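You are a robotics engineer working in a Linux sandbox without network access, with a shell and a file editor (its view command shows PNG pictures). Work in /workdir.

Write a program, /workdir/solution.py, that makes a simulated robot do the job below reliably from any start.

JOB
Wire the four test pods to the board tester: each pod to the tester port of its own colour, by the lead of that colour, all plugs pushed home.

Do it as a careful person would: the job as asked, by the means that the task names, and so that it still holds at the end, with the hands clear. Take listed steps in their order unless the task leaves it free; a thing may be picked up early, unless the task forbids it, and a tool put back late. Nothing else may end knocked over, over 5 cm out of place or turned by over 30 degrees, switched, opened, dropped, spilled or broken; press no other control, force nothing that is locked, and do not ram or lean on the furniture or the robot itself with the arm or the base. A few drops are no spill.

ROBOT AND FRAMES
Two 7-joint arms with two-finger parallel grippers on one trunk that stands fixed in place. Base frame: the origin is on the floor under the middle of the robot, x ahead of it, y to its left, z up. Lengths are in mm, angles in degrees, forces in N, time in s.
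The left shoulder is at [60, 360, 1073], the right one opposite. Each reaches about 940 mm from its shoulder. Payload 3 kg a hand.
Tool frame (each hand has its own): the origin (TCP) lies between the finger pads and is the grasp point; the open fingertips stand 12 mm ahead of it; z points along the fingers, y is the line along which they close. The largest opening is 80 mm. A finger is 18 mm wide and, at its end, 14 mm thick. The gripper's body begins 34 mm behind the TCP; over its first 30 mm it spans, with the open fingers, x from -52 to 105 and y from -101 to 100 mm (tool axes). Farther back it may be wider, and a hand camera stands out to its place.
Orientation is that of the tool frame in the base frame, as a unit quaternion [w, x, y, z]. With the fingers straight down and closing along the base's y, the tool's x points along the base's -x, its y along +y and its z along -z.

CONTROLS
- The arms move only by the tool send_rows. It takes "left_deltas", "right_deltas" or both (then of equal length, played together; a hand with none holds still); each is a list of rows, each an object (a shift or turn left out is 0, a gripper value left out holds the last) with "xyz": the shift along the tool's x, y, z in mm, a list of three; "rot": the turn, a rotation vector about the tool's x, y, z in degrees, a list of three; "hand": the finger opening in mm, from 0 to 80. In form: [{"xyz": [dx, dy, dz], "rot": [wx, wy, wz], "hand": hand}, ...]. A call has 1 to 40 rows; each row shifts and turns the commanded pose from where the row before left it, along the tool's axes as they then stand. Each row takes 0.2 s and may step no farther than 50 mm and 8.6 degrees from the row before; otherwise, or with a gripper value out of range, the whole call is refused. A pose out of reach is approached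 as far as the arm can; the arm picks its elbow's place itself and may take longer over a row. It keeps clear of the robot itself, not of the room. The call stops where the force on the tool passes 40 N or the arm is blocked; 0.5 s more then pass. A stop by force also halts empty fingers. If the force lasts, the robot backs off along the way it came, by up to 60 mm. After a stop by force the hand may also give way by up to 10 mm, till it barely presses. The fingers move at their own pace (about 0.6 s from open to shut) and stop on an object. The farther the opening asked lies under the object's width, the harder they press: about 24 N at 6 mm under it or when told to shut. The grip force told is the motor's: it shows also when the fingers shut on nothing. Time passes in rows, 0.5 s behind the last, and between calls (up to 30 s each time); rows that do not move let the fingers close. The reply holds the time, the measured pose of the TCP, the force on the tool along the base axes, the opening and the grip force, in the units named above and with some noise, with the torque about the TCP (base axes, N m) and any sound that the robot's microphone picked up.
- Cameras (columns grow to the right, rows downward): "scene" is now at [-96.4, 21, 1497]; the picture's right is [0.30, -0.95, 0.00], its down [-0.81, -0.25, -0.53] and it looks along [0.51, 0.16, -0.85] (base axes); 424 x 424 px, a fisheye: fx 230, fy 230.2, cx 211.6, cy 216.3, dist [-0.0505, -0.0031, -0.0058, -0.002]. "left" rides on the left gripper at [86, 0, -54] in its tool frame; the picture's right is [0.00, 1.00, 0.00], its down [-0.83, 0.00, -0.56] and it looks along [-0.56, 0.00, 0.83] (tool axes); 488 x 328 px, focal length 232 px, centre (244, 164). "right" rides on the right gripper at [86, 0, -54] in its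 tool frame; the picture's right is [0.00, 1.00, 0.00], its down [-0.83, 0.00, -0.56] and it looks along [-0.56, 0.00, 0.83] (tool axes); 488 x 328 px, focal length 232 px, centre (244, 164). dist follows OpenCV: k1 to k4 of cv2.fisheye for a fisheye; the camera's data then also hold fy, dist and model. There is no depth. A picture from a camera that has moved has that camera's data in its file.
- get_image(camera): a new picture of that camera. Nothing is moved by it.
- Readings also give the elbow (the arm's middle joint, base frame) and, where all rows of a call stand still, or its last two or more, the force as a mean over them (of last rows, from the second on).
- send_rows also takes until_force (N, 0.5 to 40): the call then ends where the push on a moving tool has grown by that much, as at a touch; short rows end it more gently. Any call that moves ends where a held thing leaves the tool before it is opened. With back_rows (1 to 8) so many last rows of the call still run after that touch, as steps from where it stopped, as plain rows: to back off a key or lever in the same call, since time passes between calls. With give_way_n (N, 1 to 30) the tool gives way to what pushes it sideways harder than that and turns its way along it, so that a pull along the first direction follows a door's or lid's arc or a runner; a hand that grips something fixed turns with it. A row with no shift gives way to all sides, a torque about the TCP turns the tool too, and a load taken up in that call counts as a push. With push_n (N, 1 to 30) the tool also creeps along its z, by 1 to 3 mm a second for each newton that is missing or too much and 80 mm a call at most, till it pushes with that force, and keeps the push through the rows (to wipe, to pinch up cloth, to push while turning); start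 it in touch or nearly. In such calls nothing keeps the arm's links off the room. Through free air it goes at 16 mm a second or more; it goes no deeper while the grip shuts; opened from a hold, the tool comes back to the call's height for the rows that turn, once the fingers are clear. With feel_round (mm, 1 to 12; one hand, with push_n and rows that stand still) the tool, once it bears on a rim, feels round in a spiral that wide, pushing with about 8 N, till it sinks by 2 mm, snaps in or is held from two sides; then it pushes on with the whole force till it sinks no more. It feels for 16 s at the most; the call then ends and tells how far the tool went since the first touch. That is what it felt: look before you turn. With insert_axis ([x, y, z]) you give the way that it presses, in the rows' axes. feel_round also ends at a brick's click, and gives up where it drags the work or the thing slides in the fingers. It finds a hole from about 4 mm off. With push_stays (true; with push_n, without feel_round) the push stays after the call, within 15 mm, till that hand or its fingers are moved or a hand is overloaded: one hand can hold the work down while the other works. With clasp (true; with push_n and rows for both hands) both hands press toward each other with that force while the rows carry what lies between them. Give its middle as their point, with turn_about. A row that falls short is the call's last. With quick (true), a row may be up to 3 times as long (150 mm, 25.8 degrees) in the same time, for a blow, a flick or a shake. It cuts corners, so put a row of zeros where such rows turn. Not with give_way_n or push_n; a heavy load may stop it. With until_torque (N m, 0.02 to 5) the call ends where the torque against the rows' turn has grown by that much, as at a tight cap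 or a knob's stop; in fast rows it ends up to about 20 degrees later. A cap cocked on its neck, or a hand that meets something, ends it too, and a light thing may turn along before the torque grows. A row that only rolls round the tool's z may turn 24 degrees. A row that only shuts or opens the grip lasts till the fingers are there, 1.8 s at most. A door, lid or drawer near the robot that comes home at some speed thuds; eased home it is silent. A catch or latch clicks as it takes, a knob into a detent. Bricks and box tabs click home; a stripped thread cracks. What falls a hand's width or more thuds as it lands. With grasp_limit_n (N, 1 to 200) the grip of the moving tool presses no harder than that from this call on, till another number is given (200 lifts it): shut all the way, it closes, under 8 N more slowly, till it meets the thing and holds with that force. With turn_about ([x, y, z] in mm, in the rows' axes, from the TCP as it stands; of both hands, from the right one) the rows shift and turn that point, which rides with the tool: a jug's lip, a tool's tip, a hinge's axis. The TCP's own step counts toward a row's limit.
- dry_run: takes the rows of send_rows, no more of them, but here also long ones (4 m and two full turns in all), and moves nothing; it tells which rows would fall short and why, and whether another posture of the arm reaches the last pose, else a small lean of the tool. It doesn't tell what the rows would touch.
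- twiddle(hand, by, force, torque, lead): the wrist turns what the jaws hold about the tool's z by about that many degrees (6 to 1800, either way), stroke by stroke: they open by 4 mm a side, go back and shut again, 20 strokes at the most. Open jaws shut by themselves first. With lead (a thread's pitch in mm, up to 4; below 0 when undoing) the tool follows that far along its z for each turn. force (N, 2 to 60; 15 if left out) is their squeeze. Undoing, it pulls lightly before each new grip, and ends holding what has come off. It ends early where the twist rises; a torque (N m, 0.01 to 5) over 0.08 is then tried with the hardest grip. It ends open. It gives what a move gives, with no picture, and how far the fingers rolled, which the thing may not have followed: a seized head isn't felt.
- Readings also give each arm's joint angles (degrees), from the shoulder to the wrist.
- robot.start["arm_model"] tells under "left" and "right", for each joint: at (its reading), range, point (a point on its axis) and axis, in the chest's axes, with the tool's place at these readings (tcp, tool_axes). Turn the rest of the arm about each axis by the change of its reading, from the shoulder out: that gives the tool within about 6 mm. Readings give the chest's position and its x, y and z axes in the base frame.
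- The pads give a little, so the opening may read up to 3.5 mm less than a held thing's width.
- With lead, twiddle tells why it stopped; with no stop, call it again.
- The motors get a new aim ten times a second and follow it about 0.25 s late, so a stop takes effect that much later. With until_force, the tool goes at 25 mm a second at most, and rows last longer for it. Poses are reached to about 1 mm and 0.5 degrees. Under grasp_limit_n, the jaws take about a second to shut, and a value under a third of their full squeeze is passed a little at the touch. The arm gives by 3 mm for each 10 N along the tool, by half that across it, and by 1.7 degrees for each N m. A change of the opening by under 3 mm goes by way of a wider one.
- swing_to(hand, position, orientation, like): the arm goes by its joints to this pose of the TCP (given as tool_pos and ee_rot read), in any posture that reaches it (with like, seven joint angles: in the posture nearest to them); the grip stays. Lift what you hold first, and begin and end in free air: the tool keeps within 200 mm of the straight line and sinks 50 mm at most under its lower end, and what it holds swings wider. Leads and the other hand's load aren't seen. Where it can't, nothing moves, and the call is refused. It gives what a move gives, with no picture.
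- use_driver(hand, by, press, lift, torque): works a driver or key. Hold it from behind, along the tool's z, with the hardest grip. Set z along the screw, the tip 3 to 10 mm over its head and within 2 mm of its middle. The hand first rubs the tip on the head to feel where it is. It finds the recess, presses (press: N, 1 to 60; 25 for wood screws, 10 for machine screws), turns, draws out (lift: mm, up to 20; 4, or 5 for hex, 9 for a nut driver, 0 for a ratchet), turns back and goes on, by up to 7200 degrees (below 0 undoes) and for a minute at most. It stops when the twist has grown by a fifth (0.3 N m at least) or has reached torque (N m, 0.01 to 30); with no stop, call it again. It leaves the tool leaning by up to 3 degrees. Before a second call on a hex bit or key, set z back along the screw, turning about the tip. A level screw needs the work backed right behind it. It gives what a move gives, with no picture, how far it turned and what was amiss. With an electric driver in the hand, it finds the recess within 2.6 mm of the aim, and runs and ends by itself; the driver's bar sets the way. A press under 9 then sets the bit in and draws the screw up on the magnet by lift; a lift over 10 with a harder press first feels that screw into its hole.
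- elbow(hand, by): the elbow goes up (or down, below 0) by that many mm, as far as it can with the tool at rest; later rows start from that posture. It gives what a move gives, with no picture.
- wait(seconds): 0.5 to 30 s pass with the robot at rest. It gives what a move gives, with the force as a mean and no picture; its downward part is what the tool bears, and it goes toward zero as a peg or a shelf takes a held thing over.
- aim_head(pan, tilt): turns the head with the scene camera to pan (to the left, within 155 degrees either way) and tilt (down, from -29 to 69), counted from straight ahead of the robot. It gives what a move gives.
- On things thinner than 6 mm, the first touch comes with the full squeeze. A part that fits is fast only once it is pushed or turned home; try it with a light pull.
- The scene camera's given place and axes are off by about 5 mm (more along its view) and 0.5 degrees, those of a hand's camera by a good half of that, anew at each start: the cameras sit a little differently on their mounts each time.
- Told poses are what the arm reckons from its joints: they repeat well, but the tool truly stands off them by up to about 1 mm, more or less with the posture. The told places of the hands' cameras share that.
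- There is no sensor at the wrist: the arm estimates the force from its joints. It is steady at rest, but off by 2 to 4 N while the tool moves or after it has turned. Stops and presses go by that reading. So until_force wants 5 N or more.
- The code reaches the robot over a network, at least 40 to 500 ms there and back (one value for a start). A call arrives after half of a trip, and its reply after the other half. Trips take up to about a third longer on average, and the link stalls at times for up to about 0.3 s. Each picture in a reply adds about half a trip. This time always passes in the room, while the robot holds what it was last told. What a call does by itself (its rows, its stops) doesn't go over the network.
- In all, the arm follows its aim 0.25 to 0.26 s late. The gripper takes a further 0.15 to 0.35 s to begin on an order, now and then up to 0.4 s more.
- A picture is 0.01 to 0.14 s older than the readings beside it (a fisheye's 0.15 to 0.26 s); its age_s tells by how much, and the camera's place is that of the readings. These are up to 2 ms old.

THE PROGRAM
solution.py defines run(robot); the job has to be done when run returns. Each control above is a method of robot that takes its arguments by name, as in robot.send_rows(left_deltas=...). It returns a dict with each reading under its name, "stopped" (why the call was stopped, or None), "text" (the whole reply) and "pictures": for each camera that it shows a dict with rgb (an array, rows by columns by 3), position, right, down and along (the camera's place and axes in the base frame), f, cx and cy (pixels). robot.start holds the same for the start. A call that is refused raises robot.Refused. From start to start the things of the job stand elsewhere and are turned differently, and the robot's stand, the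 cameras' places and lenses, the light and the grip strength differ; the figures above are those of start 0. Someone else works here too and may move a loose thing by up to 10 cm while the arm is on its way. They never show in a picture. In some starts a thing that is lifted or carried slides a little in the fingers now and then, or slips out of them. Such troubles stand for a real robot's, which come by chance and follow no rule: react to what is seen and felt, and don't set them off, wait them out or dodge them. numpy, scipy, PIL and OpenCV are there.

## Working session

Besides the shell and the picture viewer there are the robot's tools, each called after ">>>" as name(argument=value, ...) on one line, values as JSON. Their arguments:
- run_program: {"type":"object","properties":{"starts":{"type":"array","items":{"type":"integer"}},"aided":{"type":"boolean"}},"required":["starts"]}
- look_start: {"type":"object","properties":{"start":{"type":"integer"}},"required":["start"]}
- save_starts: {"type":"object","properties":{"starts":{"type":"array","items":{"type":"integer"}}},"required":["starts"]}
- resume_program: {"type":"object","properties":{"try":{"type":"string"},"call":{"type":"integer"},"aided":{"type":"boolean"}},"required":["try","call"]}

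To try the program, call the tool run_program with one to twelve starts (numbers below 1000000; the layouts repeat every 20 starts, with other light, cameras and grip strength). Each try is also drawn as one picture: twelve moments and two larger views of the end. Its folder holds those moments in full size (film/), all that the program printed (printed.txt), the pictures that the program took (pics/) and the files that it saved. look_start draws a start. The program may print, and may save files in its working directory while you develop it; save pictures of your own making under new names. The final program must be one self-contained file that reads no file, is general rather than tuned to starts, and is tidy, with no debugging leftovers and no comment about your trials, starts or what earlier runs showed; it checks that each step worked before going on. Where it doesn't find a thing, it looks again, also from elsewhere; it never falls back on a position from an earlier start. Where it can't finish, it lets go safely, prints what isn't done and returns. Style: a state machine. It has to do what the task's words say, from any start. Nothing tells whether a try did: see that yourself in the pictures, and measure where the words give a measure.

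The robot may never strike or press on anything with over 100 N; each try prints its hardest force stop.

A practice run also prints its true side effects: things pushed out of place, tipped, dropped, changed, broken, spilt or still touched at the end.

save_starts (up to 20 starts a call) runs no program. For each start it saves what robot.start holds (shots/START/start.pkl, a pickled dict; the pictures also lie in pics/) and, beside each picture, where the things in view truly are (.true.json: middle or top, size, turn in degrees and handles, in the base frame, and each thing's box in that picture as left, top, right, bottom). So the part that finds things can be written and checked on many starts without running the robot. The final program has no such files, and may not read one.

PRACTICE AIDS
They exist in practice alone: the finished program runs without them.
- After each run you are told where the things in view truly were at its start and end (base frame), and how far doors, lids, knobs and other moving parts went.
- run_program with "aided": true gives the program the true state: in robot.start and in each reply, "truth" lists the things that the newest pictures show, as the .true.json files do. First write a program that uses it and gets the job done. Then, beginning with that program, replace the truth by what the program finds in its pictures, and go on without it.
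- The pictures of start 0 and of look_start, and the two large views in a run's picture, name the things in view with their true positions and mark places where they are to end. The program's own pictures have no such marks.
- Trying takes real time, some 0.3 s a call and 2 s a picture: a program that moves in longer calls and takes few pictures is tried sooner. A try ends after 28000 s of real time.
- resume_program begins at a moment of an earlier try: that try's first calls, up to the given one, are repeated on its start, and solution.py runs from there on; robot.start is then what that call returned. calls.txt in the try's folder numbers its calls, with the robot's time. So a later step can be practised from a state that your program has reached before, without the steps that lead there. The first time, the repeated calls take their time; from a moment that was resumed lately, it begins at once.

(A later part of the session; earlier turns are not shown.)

```bash
cd /workdir && sed -n 296,330p src/g_job.py; cat src/b_rig.py; cat tr.sh ed.py rl.py pv.py
```

```text
                  if self.lead != task.colour != colour and not task.setting_down]
        for place in staging_places(here, task.colour, self.plan, task.tether, task.depth, fences):
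            goal, sprung = grip.on(place, self.bench), place.shifted(-SPRING * self.front)
            if abs(swivel(goal) - swivel(tool)) > 130.0 or room.clearance(Box(place, BODY).skin(6.0)) < 8.0:
                continue
            then = [(STEEP, place), (STEEP, sprung)] if task.socket is None else [(LOW, place)]
            then = [next_grip.on(plug, self.bench) for next_grip, plug in then]
            path = [tool.toward(goal, share).shifted(22.0 * UP) for share in (0.2, 0.4, 0.7) if not task.setting_down]
            if (all(later.admits(pose, CAGE, 4.0) for pose in then) and room.admits(goal, CAGE)
                    and all(room.admits(pose, PLUG_WIDTH, 0.0) for pose in path)
                    and self.arm.reaches(goal.shifted(22.0 * UP), goal, then[0])):
                return place
        return None

    def pressing_lean(self, point):
        """The more the fingers lean, the better they clear the neighbouring cables; the wrist sets the limit."""
        for lean in (-50.0, -47.0, -44.0, -41.0):
            if self.arm.reaches(edge_at(point, self.rig.R @ leaning(-Y, lean - 1.5))):
                return lean
        return -38.0

    def home_pose(self):
        """The tool's pose with the held plug pushed home."""
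        seat = seated_pose(self.rig, self.task.socket).shifted(self.task.aside * self.rig.R[:, 0])
        return seat @ self.task.held.inverse()

    # ---- moving

    def raised(self, tool, height):
        return Pose(at_height(tool.p, max(tool.p[2], self.bench + height)), tool.R)

    def descend(self, tool):
        """Brings the fingers down beside the plug."""
        self.arm.move(tool.shifted(16.0 * UP))
        if self.arm.touch(tool, 10.0) and self.arm.pose.p[2] > tool.p[2] + 2.5:


# ---------------------------------------------------------------- the rig

# Sockets in the rig's frame: x along the row, y away from the robot, z up from the bench.
SOCKETS = np.array([[x, 0.0, 22.0] if abs(x) > 100 else [x, 9.0, 28.0]
                    for x in (-190.0, -132.0, -48.0, -16.0, 16.0, 48.0, 132.0, 190.0)])
SLOT = (12.8, 5.4)


def dark_spots(view):
    """Small dark spots that are bright all round: what sockets look like from afar."""
    value = cv2.GaussianBlur(view.rgb.max(axis=2), (0, 0), 0.7)
    closed = cv2.morphologyEx(value, cv2.MORPH_CLOSE, cv2.getStructuringElement(cv2.MORPH_ELLIPSE, (9, 9)))
    depth = cv2.GaussianBlur((closed - value) / (closed + 30.0), (0, 0), 1.0)
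    rows, columns = np.nonzero((depth == ndimage.maximum_filter(depth, 7)) & (depth > 0.1))
    spots = np.stack([columns, rows], axis=1).astype(float)
    if len(spots) == 0:
        return spots
    angles = np.linspace(0, 2 * np.pi, 16, endpoint=False)
    ring = sample(value, spots[:, None] + 6.5 * np.stack([np.cos(angles), np.sin(angles)], axis=1))
    rise = (np.quantile(ring, 0.1, axis=1) - value[rows, columns]) / (np.median(ring, axis=1) + 30.0)
    best = np.argsort(-rise)[:30]
    return spots[best[rise[best] > 0.1]]


def find_rig(view):
    """The rig's frame from the pattern of its sockets in one picture, or None."""
    spots = dark_spots(view)
    rays = view.rays(spots) if len(spots) else np.zeros((0, 3))
    spots, rays = spots[rays[:, 2] < -0.3], rays[rays[:, 2] < -0.3]
    if len(spots) < 6:
        return None
    slopes = rays / -rays[:, 2:]
    tree = cKDTree(spots)
    best = (0.0, None, None)
    for (i, j), (a, b) in itertools.product(itertools.product((0, 1), (6, 7)),
                                            itertools.permutations(range(len(spots)), 2)):
        drop = (SOCKETS[j, 0] - SOCKETS[i, 0]) / np.linalg.norm(slopes[b] - slopes[a])
        along = unit(slopes[b] - slopes[a])
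        axes = np.stack([along, np.cross(UP, along), UP], axis=1)
        rig = Pose(view.camera.p + drop * slopes[a] - axes @ SOCKETS[i], axes)
        if not 200 < drop < 800 or rig.p[:2] @ axes[:2, 1] < 0:
            continue
        miss, nearest = tree.query(view.project(rig.to_world(SOCKETS)))
        score = np.clip(1 - (miss / 3.0) ** 2, 0, 1).sum()
        if score > best[0]:
            best = (score, rig, (miss < 3.0, spots[nearest]))
    score, rig, match = best
    if score < 5.0:
        return None
    found, pixels = match

    def moved(x):
        return rig @ small_move([*x[:3], 0, 0, x[3]])

    fit = least_squares(lambda x: (view.project(moved(x).to_world(SOCKETS)) - pixels)[found].ravel(), np.zeros(4))
    return moved(fit.x)


def find_slot(view, guess, axes, reach):
    """The pixel of the middle of the slot that lies within `reach` of `guess`, or None."""
    step, half = 0.25, np.array([10.0, 6.5])
    sight = unit(view.camera.p - guess)
    blur = 0.8 * np.linalg.norm(view.camera.p - guess) / view.f
    if sight[2] < 0.25:
        return None
    xs, ys = (np.arange(-h - reach, h + reach + step / 2, step) for h in half)
    pixels = view.project(guess + xs[None, :, None] * axes[:, 0] + ys[:, None, None] * axes[:, 1])
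    if not view.holds(pixels).all():
        return None
    patch = sample(view.rgb.max(axis=2), pixels)
    tx, ty = (np.arange(-h, h + step / 2, step) for h in half)
    slot = (abs(tx)[None, :] < SLOT[0] / 2) & (abs(ty)[:, None] < SLOT[1] / 2)
    template = cv2.GaussianBlur(1 - slot.astype(np.float32), (0, 0), blur / step)
    match = cv2.matchTemplate(patch, template, cv2.TM_CCOEFF_NORMED)
    row, column = np.unravel_index(match.argmax(), match.shape)
    if match[row, column] < 0.8 or not (0 < row < match.shape[0] - 1 and 0 < column < match.shape[1] - 1):
        return None

    def peak(a, b, c):
        return 0.5 * (a - c) / min(a - 2 * b + c, -1e-9)

    dx = (column + peak(*match[row, column - 1:column + 2])) * step - reach
    dy = (row + peak(*match[row - 1:row + 2, column])) * step - reach
    return view.project(guess + dx * axes[:, 0] + dy * axes[:, 1])


def calibrate(views, rig):
    """Fits the rig's frame and the error of the camera's mount to the slots in all views.
    Returns the frame, the mount and how often each socket was seen."""
    x = np.zeros(10)

    def unpack(x):
        return rig @ small_move([*x[:3], 0, 0, x[3]]), small_move(x[4:])

    def misses(x):
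        frame, mount = unpack(x)
        places, out = frame.to_world(SOCKETS), [x[4:7] / 10.0, x[7:] / 1.0]
        for view, indices, pixels in seen:
            view.correct(mount)
            out.append((view.project(places[indices]) - pixels).ravel())
        return np.concatenate(out)

    for reach in (11.0, 4.0):
        frame, mount = unpack(x)
        seen, counts = [], np.zeros(len(SOCKETS), int)
        for view in views:
            view.correct(mount)
            slots = [find_slot(view, place, frame.R, reach) for place in frame.to_world(SOCKETS)]
            indices = [i for i, slot in enumerate(slots) if slot is not None]
            if indices:
                seen.append((view, indices, np.array([slots[i] for i in indices])))
                counts[indices] += 1
        x = least_squares(misses, x, loss="soft_l1", f_scale=0.5).x
    spread = float(np.median(abs(misses(x))))
    frame, mount = unpack(x)
    for view in views:
        view.correct(mount)
    return frame, mount, counts, spread
#!/bin/bash
# tr.sh RUN_start.. : the decisions of a try
for n in "$@"; do echo "== $n"; grep -E "^[a-z]|CHOOSE>|STAGE>LAY|TOW>|UNPLUG>|PRESS>${X:+|$X}" /workdir/runs/$n/trace.txt | sed 's/CHOOSE>//; s/\.0\b//g; s/, /,/g' | cut -c1-${W:-120}; done
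def sub(f,a,b,cnt=1):
    s=open(f).read(); assert a in s,(f,a); open(f,'w').write(s.replace(a,b,cnt))
def between(f,a,b,new):
    s=open(f).read(); i=s.index(a); j=s.index(b,i+1) if b else len(s); open(f,'w').write(s[:i]+new+s[j:])
A,B,C,D,E,F,G=('src/'+n+'.py' for n in ('a_geom','b_rig','c_plug','d_bench','e_arm','f_grips','g_job'))
import time,sys,glob,pickle,json,os
import numpy as np,cv2
exec(''.join(open(f).read() for f in sorted(glob.glob('/workdir/src/[a-z]_*.py'))))
def r(v,n=1): return np.round(np.asarray(v,float),n).tolist()
class Run:
    def __init__(s,name):
        s.d=glob.glob('/workdir/runs/%s*/'%name)[0] if '_' not in name else '/workdir/runs/%s/'%name
        s.start,s.log=pickle.load(open(s.d+'log.pkl','rb'))
        fs=sorted((f for f in glob.glob(s.d+'pics/*.png') if '/000_' not in f),key=lambda f:int(f.split('/')[-1].split('_')[0]))
        cam=tool_pose(s.start,'right').inverse()@View(s.start['pictures']['right']).told
        s.v=[None];s.truth=[None];s.call=[None];w=80
        for i,(n,k,o,p) in enumerate(s.log):
            w=o.get('right_width',w)
            if n=='get_image':
                pic=dict(list(p.values())[0]); pic['rgb']=cv2.imread(fs[len(s.v)-1])[:,:,::-1]
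                v=View(pic); v.tool=v.told@cam.inverse(); v.opening=w; s.v.append(v); s.truth.append(o.get('truth',[])); s.call.append(i+1)
        c=s.d+'cal.pkl'
        if os.path.exists(c): a=pickle.load(open(c,'rb'))
        else:
            for k in range(1,5):
                rig=find_rig(s.v[k])
                if rig is not None: break
            vs=s.v[k+1:k+1+len(RIG_VIEWS)]; rig,mount,counts,spread=calibrate(vs,rig); names,g=read_colours(vs,rig)
            a=(rig.p,rig.R,mount.p,mount.R,names,g); pickle.dump(a,open(c,'wb'))
        s.rig,s.mount,s.names,s.g=Pose(*a[:2]),Pose(*a[2:4]),a[4],a[5]
        for v in s.v[1:]: v.correct(s.mount); v.rgb*=s.g
    def pl(s,P):
        R=s.rig.R.T@P.R; x=R[:,0]
        return f"{r(s.rig.to_local(P.p))} {r(np.degrees([np.arctan2(x[0],-x[1]),np.arcsin(x[2]),np.arctan2(R[2,1],R[2,2])]),0)}"
    def true(s,k,colour,near):
        c=[t for t in s.truth[k] if t['name']==colour+' plug']
        return min(c,key=lambda t:np.linalg.norm(np.array(t['centre'])-near)) if c else None
def overlay(view,plugs,centre=None,half=50,scale=5,gain=1.0):
    c=view.project(plugs[0].p if centre is None else centre).round().astype(int)
    M=np.array([[scale,0,-scale*(c[0]-half)+(scale-1)/2],[0,scale,-scale*(c[1]-half)+(scale-1)/2]],float)
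    im=cv2.warpAffine((view.rgb*gain).clip(0,255).astype(np.uint8),M,(2*half*scale,)*2,flags=cv2.INTER_CUBIC)
    for P in plugs:
        pts,al,out,kinds=plug_edges(P.to_local(view.camera.p)); W=P.to_world(pts); vis=visible(view,W)
        for q,k,ok in zip(view.project(W),kinds,vis):
            cv2.circle(im,tuple((M@[q[0],q[1],1]).round().astype(int).tolist()),2,[(255,0,255),(0,255,255),(255,128,0)][k] if ok else (90,90,90),-1)
    return im
def show(ims,cols,path='/workdir/v/a.png'):
    h=max(i.shape[0] for i in ims); w=max(i.shape[1] for i in ims); M=np.zeros(((len(ims)+cols-1)//cols*h,cols*w,3),np.uint8)
    for k,i in enumerate(ims): M[k//cols*h:k//cols*h+i.shape[0],k%cols*w:k%cols*w+i.shape[1]]=i
    cv2.imwrite(path,M[:,:,::-1])
def planimg(plan):
    m=plan.maps
    return np.hstack([plan.rgb.clip(0,255),255*np.stack([m['red']+m['yellow']+m['white'],m['yellow']+m['white'],m['blue']+m['white']],-1).clip(0,1)])[::-1].astype(np.uint8)
from rl import *
# pv.py RUN p [p..] : plan views ending at picture p (3 views), with found plugs and truth
ims=[]
R=Run(sys.argv[1])
for a in sys.argv[2:]:
    p=int(a.rstrip('+')); n=4 if a.endswith('+') else 3
    vs=R.v[p-n+1:p+1]; plan=Plan(vs,R.rig,5.0)
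    im=plan.rgb.clip(0,255).astype(np.uint8)[::-1].copy()
    def px(P): q=R.rig.to_local(P); return (int((q[0]-Plan.X[0])/1.25),int(im.shape[0]-1-(q[1]-Plan.Y[0])/1.25))
    for c in COLOURS:
        for place,d in plan.lumps(c):
            near=sorted((v for v in vs if visible(v,place)),key=lambda v:np.linalg.norm(v.camera.p-place))
            plug,score=best_plug(near[:3],place,d,c,R.rig.p[2])
            cv2.putText(im,f'{c[0]}{score:.2f}',(px(place)[0]-18,px(place)[1]-12),0,.38,(255,0,255),1)
    cv2.putText(im,a,(45,15),0,.5,(255,255,0),1)
    ims.append(im[20:-20,40:-60])
    T={}
    for k in range(p-n+1,p+1):
        for t in R.truth[k]:
            if 'plug' in t['name']: T[t['name'][0]+str(r(R.rig.to_local(t['centre']),0))]=1
    if T and os.environ.get('T'): print(a,' '.join(sorted(T)).replace('.0','').replace(' ',''))
show(ims,2)
```

```bash
cd /workdir && cat src/c_plug.py src/d_bench.py; cat hooks.py | head -120
```

```text
# ---------------------------------------------------------------- shapes

@dataclass
class Box:
    pose: Pose
    half: np.ndarray

    @staticmethod
    def between(frame, low, high):
        low, high = np.array(low, float), np.array(high, float)
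        return Box(frame @ Pose((low + high) / 2, np.eye(3)), abs(high - low) / 2)

    def distance(self, points):
        """The distance of points from the box, below 0 inside it."""
        q = abs(self.pose.to_local(points)) - self.half
        return np.linalg.norm(np.maximum(q, 0), axis=-1) + np.minimum(q.max(axis=-1), 0)

    def hides(self, eye, points):
        """Whether the box stands between the eye and each point."""
        start = self.pose.to_local(eye)
        way = self.pose.to_local(points) - start + 1e-9
        a, b = (-self.half - start) / way, (self.half - start) / way
        enter, leave = np.minimum(a, b).max(axis=-1), np.maximum(a, b).min(axis=-1)
        return (enter < leave) & (enter < 1) & (leave > 0)

    def skin(self, step):
        """Points on the surface."""
        grids = [np.linspace(-h, h, int(np.ceil(2 * h / step)) + 1) for h in self.half]
        q = np.stack(np.meshgrid(*grids), axis=-1).reshape(-1, 3)
        return self.pose.to_world(q[(abs(q) >= self.half - 1e-6).any(axis=1)])


ORIGIN = Pose(np.zeros(3), np.eye(3))

# A plug's frame lies in the middle of its body: x toward the tip, y across its width.
BODY = np.array([14.0, 8.5, 5.5])
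ROUNDING = 1.2
TIP = Box.between(ORIGIN, (14.0, -6.0, -2.25), (23.0, 6.0, 2.25))
TIP_END, TAIL_END = np.array([23.0, 0.0, 0.0]), np.array([-24.0, 0.0, 0.0])
SLEEVE_RADII = (3.6, 2.5)


def finger_boxes(tool, opening):
    """The fingers as a camera sees them."""
    boxes = []
    for side in (-1, 1):
        inner = opening / 2 + 0.8
        for near, far, reach, z0, z1 in ((0, 15, 10.5, -10.5, 10.5), (5, 21, 12, -20, -9), (9, 27, 13, -40, -20)):
            boxes.append(Box.between(tool, (-reach, side * (inner + near), z0), (reach, side * (inner + far), z1)))
    return boxes


def visible(view, points):
    free = view.holds(view.project(points)) & (view.camera.to_local(points)[..., 2] > 10)
    for box in finger_boxes(view.tool, view.opening):
        free &= ~box.hides(view.camera.p, points)
    return free


# ---------------------------------------------------------------- colours

def ramp(x, low, high):
    return np.clip((x - low) / (high - low), 0.0, 1.0)


def likeness(rgb, colour):
    """From 0 to 1, how well white-balanced pixels fit a colour, whatever their brightness."""
    r, g, b = np.moveaxis(np.log(rgb + 8.0), -1, 0)
    if colour == "red":
        return ramp(r - np.maximum(g, b), 0.15, 0.45) * ramp(g - b, 0.45, 0.25)
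    if colour == "blue":
        return ramp(b - g, 0.03, 0.25) * ramp(b - r, 0.15, 0.4)
    glare = ramp(rgb[..., :2].min(axis=-1), 215.0, 240.0)
    yellowish = ramp(np.minimum(r, g) - b, 0.15 - 0.09 * glare, 0.4 - 0.26 * glare)
    if colour == "yellow":
        return yellowish * ramp(r - g, -0.2, -0.08) * ramp(r - g, 0.55, 0.35)
    return ramp(g - r, 0.3, 0.14) * ramp(r - g, 0.25, 0.12) * ramp(abs(b - (r + g) / 2), 0.32, 0.18) * (1 - yellowish)


def surround(view, place, axes):
    """The colour of the patch round a socket."""
    offsets = np.array([[x, y, 0.0] for x in (-10, -5, 0, 5, 10) for y in (-9, 9)]) @ axes.T
    if not visible(view, place + offsets).all() or unit(view.camera.p - place)[2] < 0.5:
        return None
    return np.median(sample(view.rgb, view.project(place + offsets)[None])[0], axis=0)


def read_colours(views, rig):
    """The colour of each socket, and the gains that make the white ones neutral."""
    patches = []
    for place in rig.to_world(SOCKETS):
        seen = [c for c in (surround(view, place, rig.R) for view in views) if c is not None]
        if not seen:
            return None, None
        seen.sort(key=lambda c: c.min())
        patches.append(np.median(seen[:max(1, len(seen) // 2)], axis=0))
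    patches = np.array(patches)
    white = patches[np.argsort(patches.max(axis=1) / (patches.min(axis=1) + 8))[:2]].mean(axis=0)
    gains = (white.mean() / white).astype(np.float32)
    names = [max(COLOURS, key=lambda colour: likeness(patch * gains, colour)) for patch in patches]
    on_tester = abs(SOCKETS[:, 0]) < 100
    for group in (on_tester, ~on_tester):
        if sorted(np.array(names)[group]) != sorted(COLOURS):
            return None, None
    return names, gains


# ---------------------------------------------------------------- a plug's pose

def box_edges(half, rounding, eye):
    """Points on the edges of a rounded box that face the eye (in the box's frame).
    Yields them with the edge's direction, the outward direction and whether it is outline."""
    for axis in range(3):
        i, j = (axis + 1) % 3, (axis + 2) % 3
        length = half[axis] - rounding - 0.8
        for si, sj in itertools.product((-1, 1), repeat=2):
            facing = (si * eye[i] > half[i] - rounding, sj * eye[j] > half[j] - rounding)
            if not any(facing):
                continue
            points = np.zeros((max(2, int(length)), 3))
            points[:, axis] = np.linspace(-length, length, len(points))
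            points[:, i], points[:, j] = si * (half[i] - rounding), sj * (half[j] - rounding)
            along, out = np.eye(3)[axis], unit(si * np.eye(3)[i] + sj * np.eye(3)[j])
            if not all(facing):
                side = unit(np.cross(along, eye - points[0]))
                out = side * np.sign(side @ out)
            yield points + rounding * out, along, out, not all(facing)


def plug_edges(eye):
    """The edge points of a plug that an eye (in the plug's frame) sees: places, directions,
    outward directions and kinds (0: coloured outline, 1: fold in the body, 2: metal tip)."""
    body, core = Box(ORIGIN, BODY + 0.3), Box.between(ORIGIN, (-24, -4.2, -4.2), (-14.5, 4.2, 4.2))
    blade = Box(TIP.pose, TIP.half + [-0.4, 0.8, 0.8])
    parts = []
    for points, along, out, outline in box_edges(BODY, ROUNDING, eye):
        beyond = points + 60 * unit(points - eye)
        keep = ~core.hides(eye, beyond) & ~blade.hides(eye, points)
        parts.append((points[keep], along, out, 0 if outline else 1))
    for points, along, out, outline in box_edges(TIP.half, 0.3, eye - TIP.pose.p):
        points = points + TIP.pose.p
        if outline:
            keep = ~body.hides(eye, points) & (points[:, 0] > 15) & ((points[:, 0] < 20.5) | (along[0] == 0))
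            parts.append((points[keep], along, out, 2))
    for sign in (-1, 1):
        out = sign * unit(np.cross([1.0, 0, 0], eye))
        share = np.linspace(0.2, 0.9, 4)[:, None]
        points = [-BODY[0], 0, 0] + share * [-10.0, 0, 0] + out * (SLEEVE_RADII[0] + share * np.diff(SLEEVE_RADII))
        parts.append((points[~body.hides(eye, points + 60 * unit(points - eye))], np.array([1.0, 0, 0]), out, 0))
    counts = [len(part[0]) for part in parts]
    return (np.concatenate([part[0] for part in parts]),
            *(np.repeat([part[k] for part in parts], counts, axis=0) for k in (1, 2, 3)))


EDGE_STEPS = np.arange(-12.0, 12.01, 0.25)


def edge_evidence(view, plug, colour):
    """For the plug's edge points in one view: how strongly an edge shows at each step along
    their normals, and how a small move of the plug shifts them along these normals."""
    points, along, out, kinds = plug_edges(plug.to_local(view.camera.p))
    keep = visible(view, plug.to_world(points))
    if keep.sum() < 8:
        return None
    points, along, out, kinds = points[keep], along[keep], out[keep], kinds[keep]
    pixels = view.project(plug.to_world(points))
    tangent = view.project(plug.to_world(points + along)) - pixels
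    normal = unit(tangent[:, ::-1] * [1, -1])
    normal *= np.where(((view.project(plug.to_world(points + out)) - pixels) * normal).sum(1) < 0, -1, 1)[:, None]
    line = pixels[:, None] + EDGE_STEPS[None, :, None] * normal[:, None]
    rgb = np.mean([sample(view.rgb, line + k * tangent[:, None]) for k in (-0.7, 0, 0.7)], axis=0)
    rgb = ndimage.gaussian_filter1d(rgb, 2.0, axis=1)
    strength = np.linalg.norm(np.gradient(rgb, axis=1), axis=2) * 4
    own = likeness(rgb, colour)
    inside, outside = (ndimage.shift(own, (0, k), order=0, mode="nearest") for k in (7, -7))
    gate = np.where(kinds[:, None] == 0, (0.1 + 0.9 * inside) * (1 - (0.4 if colour == "white" else 0.75) * outside),
                    np.where(kinds[:, None] == 1, 0.5 * inside * outside, 0.6))
    scale = 0.08 * (np.median(rgb[kinds == 0, len(EDGE_STEPS) // 2 - 8].max(axis=1)) if (kinds == 0).any() else 100) + 2
    peaks = strength >= ndimage.maximum_filter1d(strength, 3, axis=1)
    evidence = np.where(peaks, gate * strength ** 2 / (strength ** 2 + scale ** 2), 0.0)
    slopes = np.stack([((view.project((plug @ small_move(0.1 * step)).to_world(points)) - pixels) * normal).sum(1) / 0.1
                       for step in np.eye(6)], axis=1)
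    return evidence, slopes, kinds, view.f / np.linalg.norm(plug.p - view.camera.p)


def fit_plug(views, guess, colour, slack, reach=3.0):
    """Draws the plug's model onto the edges in the views, starting within `reach` of them.
    `slack` tells how far it may stray from the guess: along, then about its own axes.
    Returns the pose and the share of its outline that was found."""
    plug, found = guess, 0.0
    for width in (reach, reach * 0.7, reach * 0.5, reach * 0.35, 0.6, 0.4, 0.3):
        offset = guess.inverse() @ plug
        strayed = np.concatenate([offset.p, np.degrees(Rotation.from_matrix(offset.R).as_rotvec())])
        rows, aims, outline = [np.diag(1 / np.array(slack, float))], [-strayed / slack], []
        for view in views:
            result = edge_evidence(view, plug, colour)
            if result is None:
                continue
            evidence, slopes, kinds, pixels_per_mm = result
            sigma = max(width * pixels_per_mm, 0.7)
            weights = evidence * np.exp(-0.5 * (EDGE_STEPS / sigma) ** 2)
            total = weights.sum(axis=1)
            trust = np.sqrt(np.minimum(total, 1.0)) / (1.5 * sigma)
            rows.append(slopes * trust[:, None])
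            aims.append(weights @ EDGE_STEPS / (total + 1e-9) * trust)
            outline.append(np.minimum(total / np.where(kinds == 2, 0.6, 1.0), 1.0)[kinds != 1])
        if not outline:
            return guess, 0.0
        plug = plug @ small_move(np.linalg.lstsq(np.vstack(rows), np.concatenate(aims), rcond=None)[0])
        found = float(np.concatenate(outline).mean())
    return plug, found


def lying(place, heading, roll=0.0):
    """The pose of a plug that lies on the bench at `place`, rolled by so much from flat."""
    axes = np.stack([heading, np.cross(UP, heading), UP], axis=1) @ turn(X, roll)
    return Pose(place + UP * (abs(axes[2]) @ BODY), axes)


# ---------------------------------------------------------------- the bench from above

@dataclass
class Crossing:
    """One lead lying on another, and how far along each it is, from 0 to 1."""
    upper: str
    lower: str
    along_upper: float
    along_lower: float


class Plan:
    """The bench round the rig as seen from above, put together from several views."""
    STEP = 1.25
    X, Y = np.arange(-380.0, 480.0, STEP), np.arange(-280.0, 70.0, STEP)

    def __init__(self, views, rig, height):
        local = np.stack([*np.meshgrid(self.X, self.Y), np.full((len(self.Y), len(self.X)), height)], axis=-1)
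        self.rig, self.points = rig, rig.to_world(local)
        self.on_rig = (abs(local[..., 0]) < PLATE[0] + 3) & (local[..., 1] > PLATE[1] - 3)
        self.rgb = np.zeros(local.shape, np.float32)
        nearest = np.full(local.shape[:2], np.inf)
        for view in views:
            distance = np.linalg.norm(self.points - view.camera.p, axis=-1)
            coarse = cv2.erode(visible(view, self.points[::4, ::4]).astype(np.uint8), np.ones((3, 3)))
            free = cv2.resize(coarse, distance.shape[::-1], interpolation=cv2.INTER_NEAREST) > 0
            better = free & (distance < nearest)
            self.rgb[better] = sample(view.rgb, view.project(self.points))[better]
            nearest[better] = distance[better]
        self.seen = np.isfinite(nearest)
        self.maps = {colour: self.colour_map(colour) for colour in COLOURS}
        self.others = {colour: np.max([self.maps[other] for other in COLOURS if other != colour], axis=0)
                       for colour in COLOURS}

    def colour_map(self, colour):
        rgb = cv2.GaussianBlur(self.rgb, (0, 0), 0.6)
        score = likeness(rgb, colour)
        if colour == "white":
            red = np.where(self.seen, rgb[..., 0], 255)
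            ground = cv2.morphologyEx(red, cv2.MORPH_OPEN, np.ones((27, 27), np.uint8))
            score = score * ramp((red + 8) / (ground + 8), 1.2, 1.6)
        return (score * (self.seen & ~self.on_rig)).astype(np.float32)

    def cell(self, point):
        return np.unravel_index(np.linalg.norm(self.points[..., :2] - point[:2], axis=-1).argmin(), self.seen.shape)

    def lumps(self, colour):
        """Places and directions of patches of a colour that are about as big as a plug."""
        mask = (self.maps[colour] > 0.45).astype(np.uint8)
        disc = cv2.getStructuringElement(cv2.MORPH_ELLIPSE, (7, 7))
        labels, count = ndimage.label(cv2.morphologyEx(mask, cv2.MORPH_OPEN, disc))
        depth = cv2.distanceTransform(mask, cv2.DIST_L2, 5)
        for label in range(1, count + 1):
            points, inside = self.points[labels == label], depth[labels == label]
            if 150 < len(points) * self.STEP ** 2 < 1800 and inside.max() * self.STEP < 15:
                middle = np.average(points, axis=0, weights=np.maximum(inside - 0.6 * inside.max(), 0))
                near = points[np.linalg.norm(points - middle, axis=1) < 25]
                yield middle, level(np.linalg.svd(near - near.mean(axis=0), full_matrices=False)[2][0])

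    def values(self, image, points):
        return sample(image, (self.rig.to_local(points)[None, :, :2] - [self.X[0], self.Y[0]]) / self.STEP)[0]

    def clutter(self, colour, points):
        """How much of the bench under these points is covered by leads of other colours."""
        return float(self.values(self.others[colour], points).mean())

    def route(self, colour, plugs):
        """The course of a loose lead, from its first plug to its second."""
        cable = self.points[self.trace(colour, *(plug.to_world(TAIL_END) for plug in plugs[::-1]))]
        first, second = (plug.to_world([TIP_END, 8.0 * X, -8.0 * X]) for plug in plugs)
        return np.vstack([first, ndimage.uniform_filter1d(cable, 9, axis=0)[::4], second[::-1]])

    def crossings(self, routes):
        found = []
        for (upper, route), (lower, other) in itertools.permutations(routes.items(), 2):
            shares = cuts(route[:-1], route[1:], other)
            for i, j in np.argwhere(np.isfinite(shares)):
                near = route[i] + shares[i, j] * (route[i + 1] - route[i]) + self.STEP * np.array([X, -X, Y, -Y])
                if self.values(self.maps[upper] - self.maps[lower], near).mean() > 0:
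                    found.append(Crossing(upper, lower, i / len(route), j / len(other)))
        return found

    def trace(self, colour, start, end):
        """The cells along a lead's cable between two points."""
        cost = (1.0 + 30.0 * (1 - self.maps[colour]) ** 2).ravel()
        index = np.arange(cost.size).reshape(self.seen.shape)
        pairs = [(index[:, :-1], index[:, 1:], 1.0), (index[:-1], index[1:], 1.0),
                 (index[:-1, :-1], index[1:, 1:], 1.41), (index[:-1, 1:], index[1:, :-1], 1.41)]
        a, b = (np.concatenate([pair[k].ravel() for pair in pairs]) for k in (0, 1))
        length = np.concatenate([np.full(pair[0].size, pair[2]) for pair in pairs])
        graph = sparse.csr_matrix((length * (cost[a] + cost[b]), (a, b)), shape=(cost.size, cost.size))
        before = csgraph.dijkstra(graph, directed=False, indices=index[self.cell(start)], return_predecessors=True)[1]
        path = [index[self.cell(end)]]
        while before[path[-1]] >= 0:
            path.append(before[path[-1]])
        return np.unravel_index(path, self.seen.shape)


PLATE = (226.0, -19.0)
ON_BENCH = (8.0, 8.0, 1.5, 6.0, 5.0, 25.0)


def colour_share(views, plug, colour):
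    """How much of the plug's body and sleeve shows the colour."""
    inner = [[x, y, 0.0] for x in (-10, -3, 3, 10) for y in (-3, 3)] + [[x, 0.0, 0.0] for x in (-17, -19, -21, -23)]
    points, shares = plug.to_world(inner), []
    for view in views:
        keep = visible(view, points)
        if keep.any():
            shares.append(likeness(sample(view.rgb, view.project(points[keep])[None])[0], colour))
    return float(np.concatenate(shares).mean()) if shares else 0.0


def best_plug(views, place, direction, colour, bench):
    """The plug that best explains a coloured patch, and how well it does."""
    best = (None, 0.0)
    for heading, roll in itertools.product((direction, -direction), (0.0, 90.0)):
        guess = lying(at_height(place, bench), heading, roll)
        plug, found = fit_plug(views, guess, colour, ON_BENCH)
        score = found * colour_share(views, plug, colour) * (0.92 if roll else 1.0)
        if score > best[1]:
            best = (plug, score)
    return best


def find_plugs(views, plan, colour, bench, wanted):
    """The loose plugs of one colour, at most as many as wanted."""
    found = []
    for place, direction in plan.lumps(colour) if wanted else ():
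        near = [view for view in views if visible(view, place)]
        near.sort(key=lambda view: np.linalg.norm(view.camera.p - place))
        plug, score = best_plug(near[:3], place, direction, colour, bench)
        if score > 0.3:
            found.append((score, plug))
    found.sort(key=lambda item: -item[0])
    return [plug for _, plug in found[:wanted]]


def refit(views, guess, colour, slack, shifts=(0.0,)):
    """The plug near a guess, tried at several shifts along its length, and how well it fits."""
    fits = [fit_plug(views, guess @ small_move([shift, 0, 0, 0, 0, 0]), colour, slack) for shift in shifts]
    return max(((plug, found * colour_share(views, plug, colour)) for plug, found in fits), key=lambda fit: fit[1])


# ======================= dev hooks
import pickle as _pk, time as _tm, traceback as _tb
_print=print; _T=open('trace.txt','w') if __name__!='solution' or not __import__('os').path.exists('hooks.py') else None
def print(*a):
    if _T: _print(*a,file=_T,flush=True)
    if str(a[0])[:1].islower(): _print(*a)
class _Rec:
    def __init__(s,r): s._r=r; s.start=r.start; s.Refused=r.Refused; s.log=[]; s.pics=0; s.truth=[]
    def __getattr__(s,n):
        def call(**k):
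            o=getattr(s._r,n)(**k)
            s.log.append((n,k,{a:b for a,b in o.items() if a!='pictures'},{c:{a:b for a,b in p.items() if a!='rgb'} for c,p in o['pictures'].items()}))
            if n=='get_image': s.pics+=1; s.truth=o.get('truth',[])
            return o
        return call
_J=[None]
def _r(v,n=1): return np.round(np.asarray(v,float),n).tolist()
def _ypr(P):
    R=_J[0].rig.R.T@P.R; x=R[:,0]; return _r(np.degrees([np.arctan2(x[0],-x[1]),np.arcsin(x[2]),np.arctan2(R[2,1],R[2,2])]),0)
def _pl(P): return f'{_r(_J[0].rig.to_local(P.p))} {_ypr(P)}'
def _err(P,colour):
    c=[t for t in _J[0].robot.truth if t['name']==colour+' plug']
    if not c: return ''
    t=min(c,key=lambda t:np.linalg.norm(np.array(t['centre'])-P.p))
    return f"err{_r((P.to_world([-.5,0,0])-t['centre'])@P.R)} tilt {t['tilt']}"
def _wrap(cls,name,after):
    f=getattr(cls,name)
    def g(s,*a,**k):
        try: o=f(s,*a,**k)
        except Setback: after(s,None,*a,**k); raise
        after(s,o,*a,**k); return o
    setattr(cls,name,g)
_refit=refit; _S=[]
def refit(*a,**k):
    o=_refit(*a,**k); _S.append(round(o[1],2)); return o
def _sc():
    o=list(_S); _S.clear(); return o
_wrap(Job,'watch',lambda s,o,*a,**k:print(f'   watch p{s.robot.pics}',_sc(),_pl(s.task.plug),_err(s.task.plug,s.task.colour)))
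def _cg(s,o):
    h=s.task.held; print(f'   held p{s.robot.pics}',_sc(),'tcp in plug',_r(h.inverse().p),'lean',_r(np.degrees(np.arctan2(h.R[2,0],h.R[0,0]))),'w',s.arm.opening,_err(s.arm.pose@h,s.task.colour))
_wrap(Job,'check_grip',_cg)
_wrap(Job,'sight',lambda s,o,v:print('   aside',_r(s.task.aside,2)))
def _snd(s,o,rows,goal,**k):
    j=_J[0]
    if j.rig is None: return
    if (k and 'grasp_limit_n' not in k) or o or _VERBOSE:
        F=np.array(s.reply['right_contact_force'])@j.rig.R
        print(f'   #{len(j.robot.log)}',list(k),'at',_r(j.rig.to_local(s.pose.p)),'off',_r((s.pose.p-goal.p)@j.rig.R) if goal else '','F',_r(F,0),'w',s.opening,s.reply.get('heard',''),(o or '').replace('it sank and bears again, or is held from two sides; the commanded pose is now the measured one','sank').replace('(right hand): the force on the tool changed by as much as was asked; the commanded pose now l','TOUCH'+' '*99)[:90].strip())
_wrap(Arm,'send',_snd)
_VERBOSE=False
_step=Job.step
def _st(s,state):
    _J[0]=s; n=_step(s,state); t=s.task
    print(f"{state.name}>{n.name} #{len(s.robot.log)} p{s.robot.pics} t{s.arm.reply['time_s']:.0f}",f'{t.colour} {t.socket} {_pl(t.plug)} {(t.grip.lean,t.grip.skew) if t.grip else ""} {"tow" if t.tow else ""}{"across" if t.across else ""}{"prep" if t.wired is not None else ""}' if t and state.name in('CHOOSE','STAGE') else '')
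    if state.name=='CHOOSE' and t: print('   loose',{c:[_r(s.rig.to_local(p.p)[:2],0) for p in v] for c,v in s.loose.items() if v},[f'{x.upper[0]}>{x.lower[0]}' for x in s.crossings])
    _sc()
    return n
_refit2=refit
def refit(views,guess,colour,slack,*a):
    o=_refit2(views,guess,colour,slack,*a)
    if slack is IN_SOCKET:
        d=guess.inverse()@o[0]; c=[t for t in _J[0].robot.truth if t['name']==colour+' plug' and np.linalg.norm(t['centre']-guess.p)<12]
        print('   seat',colour,_r(_J[0].rig.to_local(guess.p)[0],0),'score',round(o[1],2),'up',_r(-d.p[0]),'off',_r(d.p[1:]),'tilt',_r(np.degrees(d.R[1:,0])),[(t['tilt'],t['centre'][2]) for t in c])
    return o
Job.step=_st
_run=run
def run(robot):
    rec=_Rec(robot)
    try: _run(rec)
    except Exception: print('crash',_tb.format_exc()[-900:])
    finally: _pk.dump((robot.start,rec.log),open('log.pkl','wb'))
MOST_SETBACKS,MOST_TASKS=6,10
```

```bash
cd /workdir && grep -n "" runs/047_start205/trace.txt | sed -n '95,175p' | cut -c1-170; ls runs/047_start205 runs/047_start205/film
```

```text
95:   aside 0.18
96:CARRY>INSERT #208 p56 t328 
97:   held p57 [0.6] tcp in plug [-8.5, 1.0, 10.9] lean 50.7 w 16.5 
98:   #211 ['until_force'] at [133.3, -10.6, 50.9] off [0.7, 1.9, 1.1] F [1.0, -1.0, 4.0] w 16.5  
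99:   #212 ['push_n', 'feel_round', 'insert_axis'] at [132.9, -11.3, 43.6] off  F [1.0, 1.0, 1.0] w 16.5 snap stopped in row 2 (right hand): sank
100:INSERT>RELEASE #212 p57 t334 
101:RELEASE>CHOOSE #215 p57 t339 
102:CHOOSE>GRIP #222 p60 t346 red None [-136.8, -121.4, 5.4] [-91.0, -1.0, -1.0] (30, 0) prep
103:   loose {'red': [[-137.0, -121.0], [205.0, -127.0]], 'white': [[-165.0, -184.0], [177.0, -172.0]]} []
104:   watch p61 [0.78] [-136.6, -121.4, 6.0] [-91.0, -2.0, -2.0] 
105:   #226 ['until_force'] at [-135.1, -121.0, 18.7] off [0.2, -0.1, -1.1] F [-2.0, -0.0, -2.0] w 24.5  
106:GRIP>STAGE #227 p61 t356 
107:   #230 ['until_force'] at [-181.8, -136.1, 19.7] off [0.7, -0.7, -0.4] F [2.0, -2.0, 2.0] w 16.3  
108:STAGE>CHOOSE #232 p61 t362 
109:CHOOSE>GRIP #239 p64 t370 red 3 [156.7, -125.0, 5.0] [87.0, -2.0, 1.0] (30.0, 0.0) 
110:   loose {'red': [[-184.0, -136.0], [157.0, -125.0]], 'white': [[-165.0, -184.0], [177.0, -172.0]]} []
111:   watch p65 [0.81] [155.8, -125.4, 5.0] [86.0, -1.0, -0.0] 
112:   #243 ['until_force'] at [154.0, -124.9, 18.7] off [0.6, 0.4, -0.9] F [-1.0, -0.0, -3.0] w 25.3  
113:GRIP>STAGE #244 p65 t380 
114:   #247 ['until_force'] at [138.0, -135.8, 18.8] off [0.7, 0.5, -0.8] F [3.0, 0.0, 1.0] w 16.3  
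115:STAGE>TILT #247 p65 t383 red 3 [140.0, -136.0, 5.5] [86.0, 0.0, 0.0] (30.0, 0.0) 
116:TILT>CARRY #250 p65 t387 
117:   held p66 [0.67] tcp in plug [-7.5, 1.0, 10.2] lean 50.2 w 16.5 
118:   held p67 [0.66] tcp in plug [-7.5, 0.9, 10.3] lean 50.1 w 16.5 
119:   aside 0.38
120:CARRY>INSERT #254 p67 t396 
121:   held p68 [0.66] tcp in plug [-7.5, 0.9, 10.7] lean 49.9 w 16.5 
122:   #257 ['until_force'] at [-14.6, -1.6, 56.5] off [0.4, 0.2, 0.7] F [0.0, -0.0, 3.0] w 16.5  
123:   #258 ['push_n', 'feel_round', 'insert_axis'] at [-15.0, -2.1, 48.8] off  F [-0.0, -1.0, -0.0] w 16.5 snap stopped in row 2 (right hand): sank
124:INSERT>RELEASE #258 p68 t402 
125:RELEASE>CHOOSE #261 p68 t407 
126:CHOOSE>GRIP #268 p71 t414 red 0 [-195.0, -133.4, 5.1] [-36.0, -1.0, -2.0] (30.0, 0.0) 
127:   loose {'red': [[-195.0, -133.0]], 'white': [[-165.0, -184.0], [177.0, -172.0]]} []
128:   watch p72 [0.84] [-194.8, -133.2, 5.6] [-36.0, 1.0, -1.0] 
129:   #272 ['until_force'] at [-194.4, -131.8, 18.0] off [-0.6, 0.7, -0.9] F [-0.0, 1.0, -0.0] w 24.5  
130:GRIP>STAGE #273 p72 t423 
131:   #276 ['until_force'] at [-170.1, -142.9, 19.8] off [-0.4, 0.9, -0.1] F [-1.0, -0.0, -0.0] w 16.3  
132:STAGE>TILT #276 p72 t427 red 0 [-172.0, -144.0, 5.5] [-66.0, 0.0, 0.0] (30.0, 0.0) 
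133:TILT>CARRY #279 p72 t431 
134:   held p73 [0.71] tcp in plug [-5.9, 0.9, 10.6] lean 49.9 w 16.5 
135:   held p74 [0.75] tcp in plug [-5.8, 1.0, 11.0] lean 49.9 w 16.5 
136:   aside 0.19
137:CARRY>INSERT #283 p74 t440 
138:   held p75 [0.72] tcp in plug [-5.8, 1.0, 11.5] lean 49.8 w 16.5 
139:   #286 ['until_force'] at [-189.1, -11.3, 48.4] off [-0.3, 1.2, 0.5] F [1.0, 3.0, 3.0] w 16.5  
140:   #287 ['push_n', 'feel_round', 'insert_axis'] at [-189.0, -11.5, 41.0] off  F [2.0, 2.0, -1.0] w 16.5 snap stopped in row 2 (right hand): sank
141:INSERT>RELEASE #287 p75 t446 
142:RELEASE>CHOOSE #290 p75 t450 
143:CHOOSE>GRIP #297 p78 t457 white 4 [-164.6, -183.6, 5.1] [-88.0, -0.0, 2.0] (50.0, 0.0) 
144:   loose {'white': [[-165.0, -184.0], [177.0, -172.0]]} []
145:   watch p79 [0.79] [-164.9, -183.5, 5.1] [-88.0, -1.0, 0.0] 
146:   #301 ['until_force'] at [-160.3, -182.8, 16.5] off [-0.9, 0.5, 0.7] F [1.0, 0.0, 1.0] w 24.5  
147:GRIP>CARRY #302 p79 t467 
148:   held p80 [0.62] tcp in plug [-4.3, 1.3, 11.1] lean 50.4 w 16.5 
149:   held p81 [0.51] tcp in plug [-4.2, 1.2, 10.9] lean 50.3 w 16.5 
150:   aside 0.09
151:CARRY>INSERT #306 p81 t476 
152:   held p82 [0.53] tcp in plug [-4.2, 1.2, 10.7] lean 50.4 w 16.5 
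153:   #309 ['until_force'] at [17.2, -1.2, 52.6] off [-0.8, 0.5, 1.4] F [-1.0, -2.0, 2.0] w 16.5  
154:   #310 ['push_n', 'feel_round', 'insert_axis'] at [17.2, -2.1, 45.1] off  F [-2.0, 0.0, -2.0] w 16.5 snap stopped in row 2 (right hand): sank
155:INSERT>RELEASE #310 p82 t482 
156:RELEASE>CHOOSE #313 p82 t487 
157:CHOOSE>GRIP #320 p85 t494 white 7 [177.4, -165.9, 4.9] [28.0, -1.0, 3.0] (30.0, 0.0) 
158:   loose {'white': [[177.0, -166.0]]} []
159:   watch p86 [0.86] [176.9, -165.4, 3.8] [27.0, -4.0, 4.0] 
160:   #324 ['until_force'] at [176.1, -163.1, 18.7] off [0.5, 0.8, -0.7] F [-1.0, 1.0, 0.0] w 24.5  
161:GRIP>STAGE #325 p86 t503 
162:   #328 ['until_force'] at [174.1, -162.9, 18.4] off [0.8, 0.2, -1.0] F [1.0, -0.0, -2.0] w 16.3  
163:STAGE>TILT #328 p86 t506 white 7 [175.5, -163.8, 5.5] [57.0, 0.0, 0.0] (30.0, 0.0) 
164:TILT>CARRY #331 p86 t511 
165:   held p87 [0.63] tcp in plug [-8.1, 1.2, 10.1] lean 50.4 w 16.5 
166:   held p88 [0.52] tcp in plug [-7.6, 1.1, 10.1] lean 50.0 w 16.5 
167:   aside -0.13
168:CARRY>INSERT #335 p88 t519 
169:   held p89 [0.69] tcp in plug [-8.3, 1.2, 10.2] lean 50.4 w 16.5 
170:   #338 ['until_force'] at [191.3, -10.0, 51.0] off [0.3, 0.7, 0.8] F [-0.0, 2.0, 5.0] w 16.5  
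171:   #339 ['push_n', 'feel_round', 'insert_axis'] at [191.1, -11.1, 43.6] off  F [-1.0, 3.0, 4.0] w 16.5 snap stopped in row 2 (right hand): sank
172:INSERT>RELEASE #339 p89 t525 
173:RELEASE>CHOOSE #342 p89 t530 
174:CHOOSE>CHECK #342 p89 t530 
175:   seat red -190.0 score 0.52 up -0.5 off [0.3, -0.0] tilt [-1.3, -2.8] []
runs/047_start205:
cal.pkl
calls.txt
film
film.png
log.pkl
pics
printed.txt
solution.py
trace.txt

runs/047_start205/film:
00_0s.png
01_35s.png
02_77s.png
03_121s.png
04_177s.png
05_249s.png
06_346s.png
07_479s.png
08_662s.png
09_777s.png
10_910s.png
11_1057s.png
```

```bash
cd /workdir && grep -n "" runs/047_start205/trace.txt | sed -n '175,275p' | cut -c1-170
```

```text
175:   seat red -190.0 score 0.52 up -0.5 off [0.3, -0.0] tilt [-1.3, -2.8] []
176:   seat yellow -132.0 score 0.49 up -0.4 off [0.2, -0.4] tilt [-1.1, -2.7] []
177:   seat blue -48.0 score 0.53 up -0.2 off [-0.8, -0.2] tilt [2.1, 1.7] []
178:   seat red -16.0 score 0.51 up 0.3 off [-1.3, -0.0] tilt [4.3, 1.7] []
179:   seat white 16.0 score 0.56 up -0.4 off [0.1, -0.1] tilt [-0.4, 0.2] []
180:   seat yellow 48.0 score 0.5 up 0.5 off [1.7, -0.4] tilt [-5.0, 0.9] []
181:   seat blue 132.0 score 0.55 up -0.2 off [0.4, -0.6] tilt [0.5, -2.2] []
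182:   seat white 190.0 score 0.6 up -0.1 off [0.3, -0.3] tilt [0.4, -0.5] []
183:CHECK>PRESS #354 p94 t542 
184:   #360 ['until_force'] at [-15.6, 6.9, 70.2] off [0.1, 2.1, 12.8] F [0.0, -0.0, 1.0] w 9.4  stopped in row 6 TOUCH
185:PRESS>PRESS #362 p94 t554 
186:   #368 ['until_force'] at [48.9, 7.2, 69.8] off [1.1, 4.6, 12.5] F [-1.0, 0.0, 16.0] w 8.6  
187:a yellow plug has come out
188:PRESS>CHOOSE #371 p94 t567 
189:CHOOSE>UNPLUG #385 p101 t582 
190:   #387 ['until_force'] at [-131.0, -10.4, 41.6] off [1.3, 1.9, -1.1] F [-1.0, -1.0, 3.0] w 18.6  
191:UNPLUG>TOW #391 p101 t595 
192:   #393 [] at [-109.3, -270.7, 125.5] off [-9.2, 98.3, -4.5] F [2.0, 2.0, 0.0] w 16.3  right hand out of reach, approached as far as the arm can
193:TOW>STAGE #393 p101 t599 
194:   #396 ['until_force'] at [-157.3, -173.1, 21.2] off [-2.2, -1.8, 6.3] F [1.0, 1.0, 3.0] w 16.3  stopped in row 4 TOUCH
195:STAGE>CHOOSE #398 p101 t609 
196:CHOOSE>GRIP #413 p108 t625 yellow None [-164.5, -177.2, 7.0] [-24.0, -6.0, -0.0] (30, 0) towprep
197:   loose {'yellow': [[-164.0, -177.0]]} []
198:   watch p109 [0.87] [-164.5, -177.3, 5.8] [-24.0, -6.0, -0.0] 
199:   #417 ['until_force'] at [-163.6, -175.7, 18.8] off [-1.5, -1.3, -0.2] F [2.0, 0.0, -0.0] w 25.3  
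200:GRIP>TOW #418 p109 t633 
201:TOW>STAGE #420 p109 t638 
202:   #423 ['until_force'] at [210.9, -167.1, 19.0] off [-1.1, -1.1, -0.0] F [2.0, 0.0, 0.0] w 16.3  
203:STAGE>CHOOSE #425 p109 t649 
204:CHOOSE>GRIP #432 p112 t656 yellow None [-70.8, -85.2, 5.1] [-135.0, -1.0, 1.0] (30, 0) prep
205:   loose {'yellow': [[-71.0, -85.0], [212.0, -167.0]]} []
206:   watch p113 [0.85] [-70.5, -85.6, 4.3] [-136.0, -1.0, 2.0] 
207:   #436 ['until_force'] at [-69.2, -86.8, 18.8] off [-1.5, -1.0, -0.7] F [0.0, 1.0, 0.0] w 25.3  
208:GRIP>STAGE #437 p113 t667 
209:   #440 ['until_force'] at [-121.5, -127.5, 19.4] off [-1.1, -1.3, -0.4] F [-0.0, -0.0, -0.0] w 16.3  
210:STAGE>CHOOSE #442 p113 t675 
211:CHOOSE>GRIP #449 p116 t682 yellow 5 [203.9, -165.6, 5.1] [86.0, -0.0, -0.0] (50.0, 0.0) 
212:   loose {'yellow': [[-126.0, -126.0], [204.0, -166.0]]} []
213:   watch p117 [0.77] [203.9, -166.0, 4.5] [86.0, -1.0, -0.0] 
214:   #453 ['until_force'] at [199.0, -165.6, 15.8] off [-1.4, -0.6, 0.2] F [-1.0, -1.0, -2.0] w 25.3  
215:GRIP>CARRY #454 p117 t693 
216:   held p118 [0.64] tcp in plug [-6.5, 1.0, 11.1] lean 51.0 w 16.5 
217:   held p119 [0.67] tcp in plug [-6.3, 0.9, 11.2] lean 50.7 w 16.5 
218:   aside -0.06
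219:CARRY>INSERT #458 p119 t702 
220:   held p120 [0.6] tcp in plug [-6.4, 1.0, 11.2] lean 50.8 w 16.5 
221:   #461 ['until_force'] at [47.4, -2.7, 65.6] off [-2.6, -0.9, 18.5] F [-0.0, 1.0, 0.0] w 16.5  stopped in row 2 TOUCH
222:   #462 ['push_n', 'feel_round', 'insert_axis'] at [48.7, -2.9, 47.5] off  F [-1.0, 1.0, 1.0] w 16.5 snap stopped in row 2 (right hand): sank
223:INSERT>RELEASE #462 p120 t709 
224:RELEASE>CHOOSE #465 p120 t714 
225:CHOOSE>GRIP #472 p123 t721 yellow 1 [-126.4, -117.4, 4.6] [-75.0, 0.0, -3.0] (30.0, 0.0) 
226:   loose {'yellow': [[-126.0, -117.0]]} []
227:   watch p124 [0.83] [-125.7, -117.5, 4.6] [-75.0, 0.0, -1.0] 
228:   #476 ['until_force'] at [-123.7, -116.2, 18.4] off [0.1, 0.0, -1.2] F [-1.0, 0.0, 1.0] w 24.5  
229:GRIP>STAGE #477 p124 t730 
230:   #480 ['until_force'] at [-121.3, -136.0, 18.6] off [0.3, -0.4, -0.6] F [1.0, -1.0, -1.0] w 16.3  
231:STAGE>TILT #480 p124 t733 yellow 1 [-124.0, -136.0, 5.5] [-75.0, 0.0, 0.0] (30.0, 0.0) 
232:TILT>CARRY #483 p124 t739 
233:   held p125 [0.72] tcp in plug [-6.6, 1.0, 10.7] lean 49.8 w 16.5 
234:   held p126 [0.69] tcp in plug [-6.5, 1.0, 10.8] lean 50.0 w 16.5 
235:   aside -0.03
236:CARRY>INSERT #487 p126 t747 
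237:   held p127 [0.66] tcp in plug [-6.7, 1.0, 10.9] lean 50.2 w 16.5 
238:   #490 ['until_force'] at [-131.1, -11.2, 49.2] off [-0.4, -0.4, 0.4] F [1.0, 0.0, 2.0] w 16.5  
239:   #491 ['push_n', 'feel_round', 'insert_axis'] at [-131.1, -11.2, 41.6] off  F [0.0, -0.0, 2.0] w 16.5 snap stopped in row 2 (right hand): sank
240:INSERT>RELEASE #491 p127 t754 
241:RELEASE>CHOOSE #494 p127 t758 
242:CHOOSE>CHECK #494 p127 t758 
243:   seat red -190.0 score 0.03 up 0.4 off [0.2, -0.8] tilt [-1.9, -0.2] []
244:a red plug has come out
245:CHECK>CHOOSE #506 p132 t770 
246:CHOOSE>UNPLUG #520 p139 t785 
247:   #522 ['until_force'] at [-14.7, -2.3, 49.6] off [0.3, -0.8, 2.2] F [0.0, -3.0, 6.0] w 18.6  
248:unplug: there is no red plug in its socket
249:UNPLUG>RECOVER #523 p139 t794 
250:RECOVER>CHOOSE #527 p139 t800 
251:choose: no red plug can be had just now
252:CHOOSE>RECOVER #541 p146 t815 
253:RECOVER>CHOOSE #543 p146 t819 
254:choose: no red plug can be had just now
255:CHOOSE>RECOVER #557 p153 t833 
256:RECOVER>CHOOSE #559 p153 t837 
257:choose: no red plug can be had just now
258:CHOOSE>RECOVER #573 p160 t851 
259:RECOVER>CHOOSE #575 p160 t855 
260:CHOOSE>CHECK #575 p160 t855 
261:   seat yellow -132.0 score 0.53 up -0.3 off [0.3, -0.2] tilt [-0.8, -2.7] []
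262:   seat blue -48.0 score 0.52 up -0.2 off [-0.6, 0.2] tilt [1.2, -0.3] []
263:   seat white 16.0 score 0.23 up 0.4 off [-1.1, -1.0] tilt [3.4, 7.3] []
264:   seat yellow 48.0 score 0.54 up -0.7 off [-0.3, 0.1] tilt [-0.6, -1.3] []
265:   seat blue 132.0 score 0.56 up -0.4 off [0.4, -0.8] tilt [0.0, -0.8] []
266:   seat white 190.0 score 0.65 up -0.2 off [0.2, -0.5] tilt [0.3, 0.2] []
267:CHECK>PRESS #587 p165 t867 
268:   #593 ['until_force'] at [15.9, 5.3, 57.1] off [-0.2, -0.6, 0.4] F [-1.0, -2.0, 0.0] w 9.0  
269:a white plug has come out
270:PRESS>CHOOSE #596 p165 t881 
271:CHOOSE>UNPLUG #610 p172 t896 
272:   #612 ['until_force'] at [189.8, -10.8, 41.2] off [-0.6, -1.2, -0.2] F [-0.0, -0.0, -0.0] w 19.0  
273:UNPLUG>TOW #616 p172 t910 
274:TOW>STAGE #618 p172 t914 
275:   #621 ['until_force'] at [292.1, -180.3, 16.3] off [-0.5, -1.4, 0.1] F [-0.0, -1.0, 2.0] w 16.5  
```

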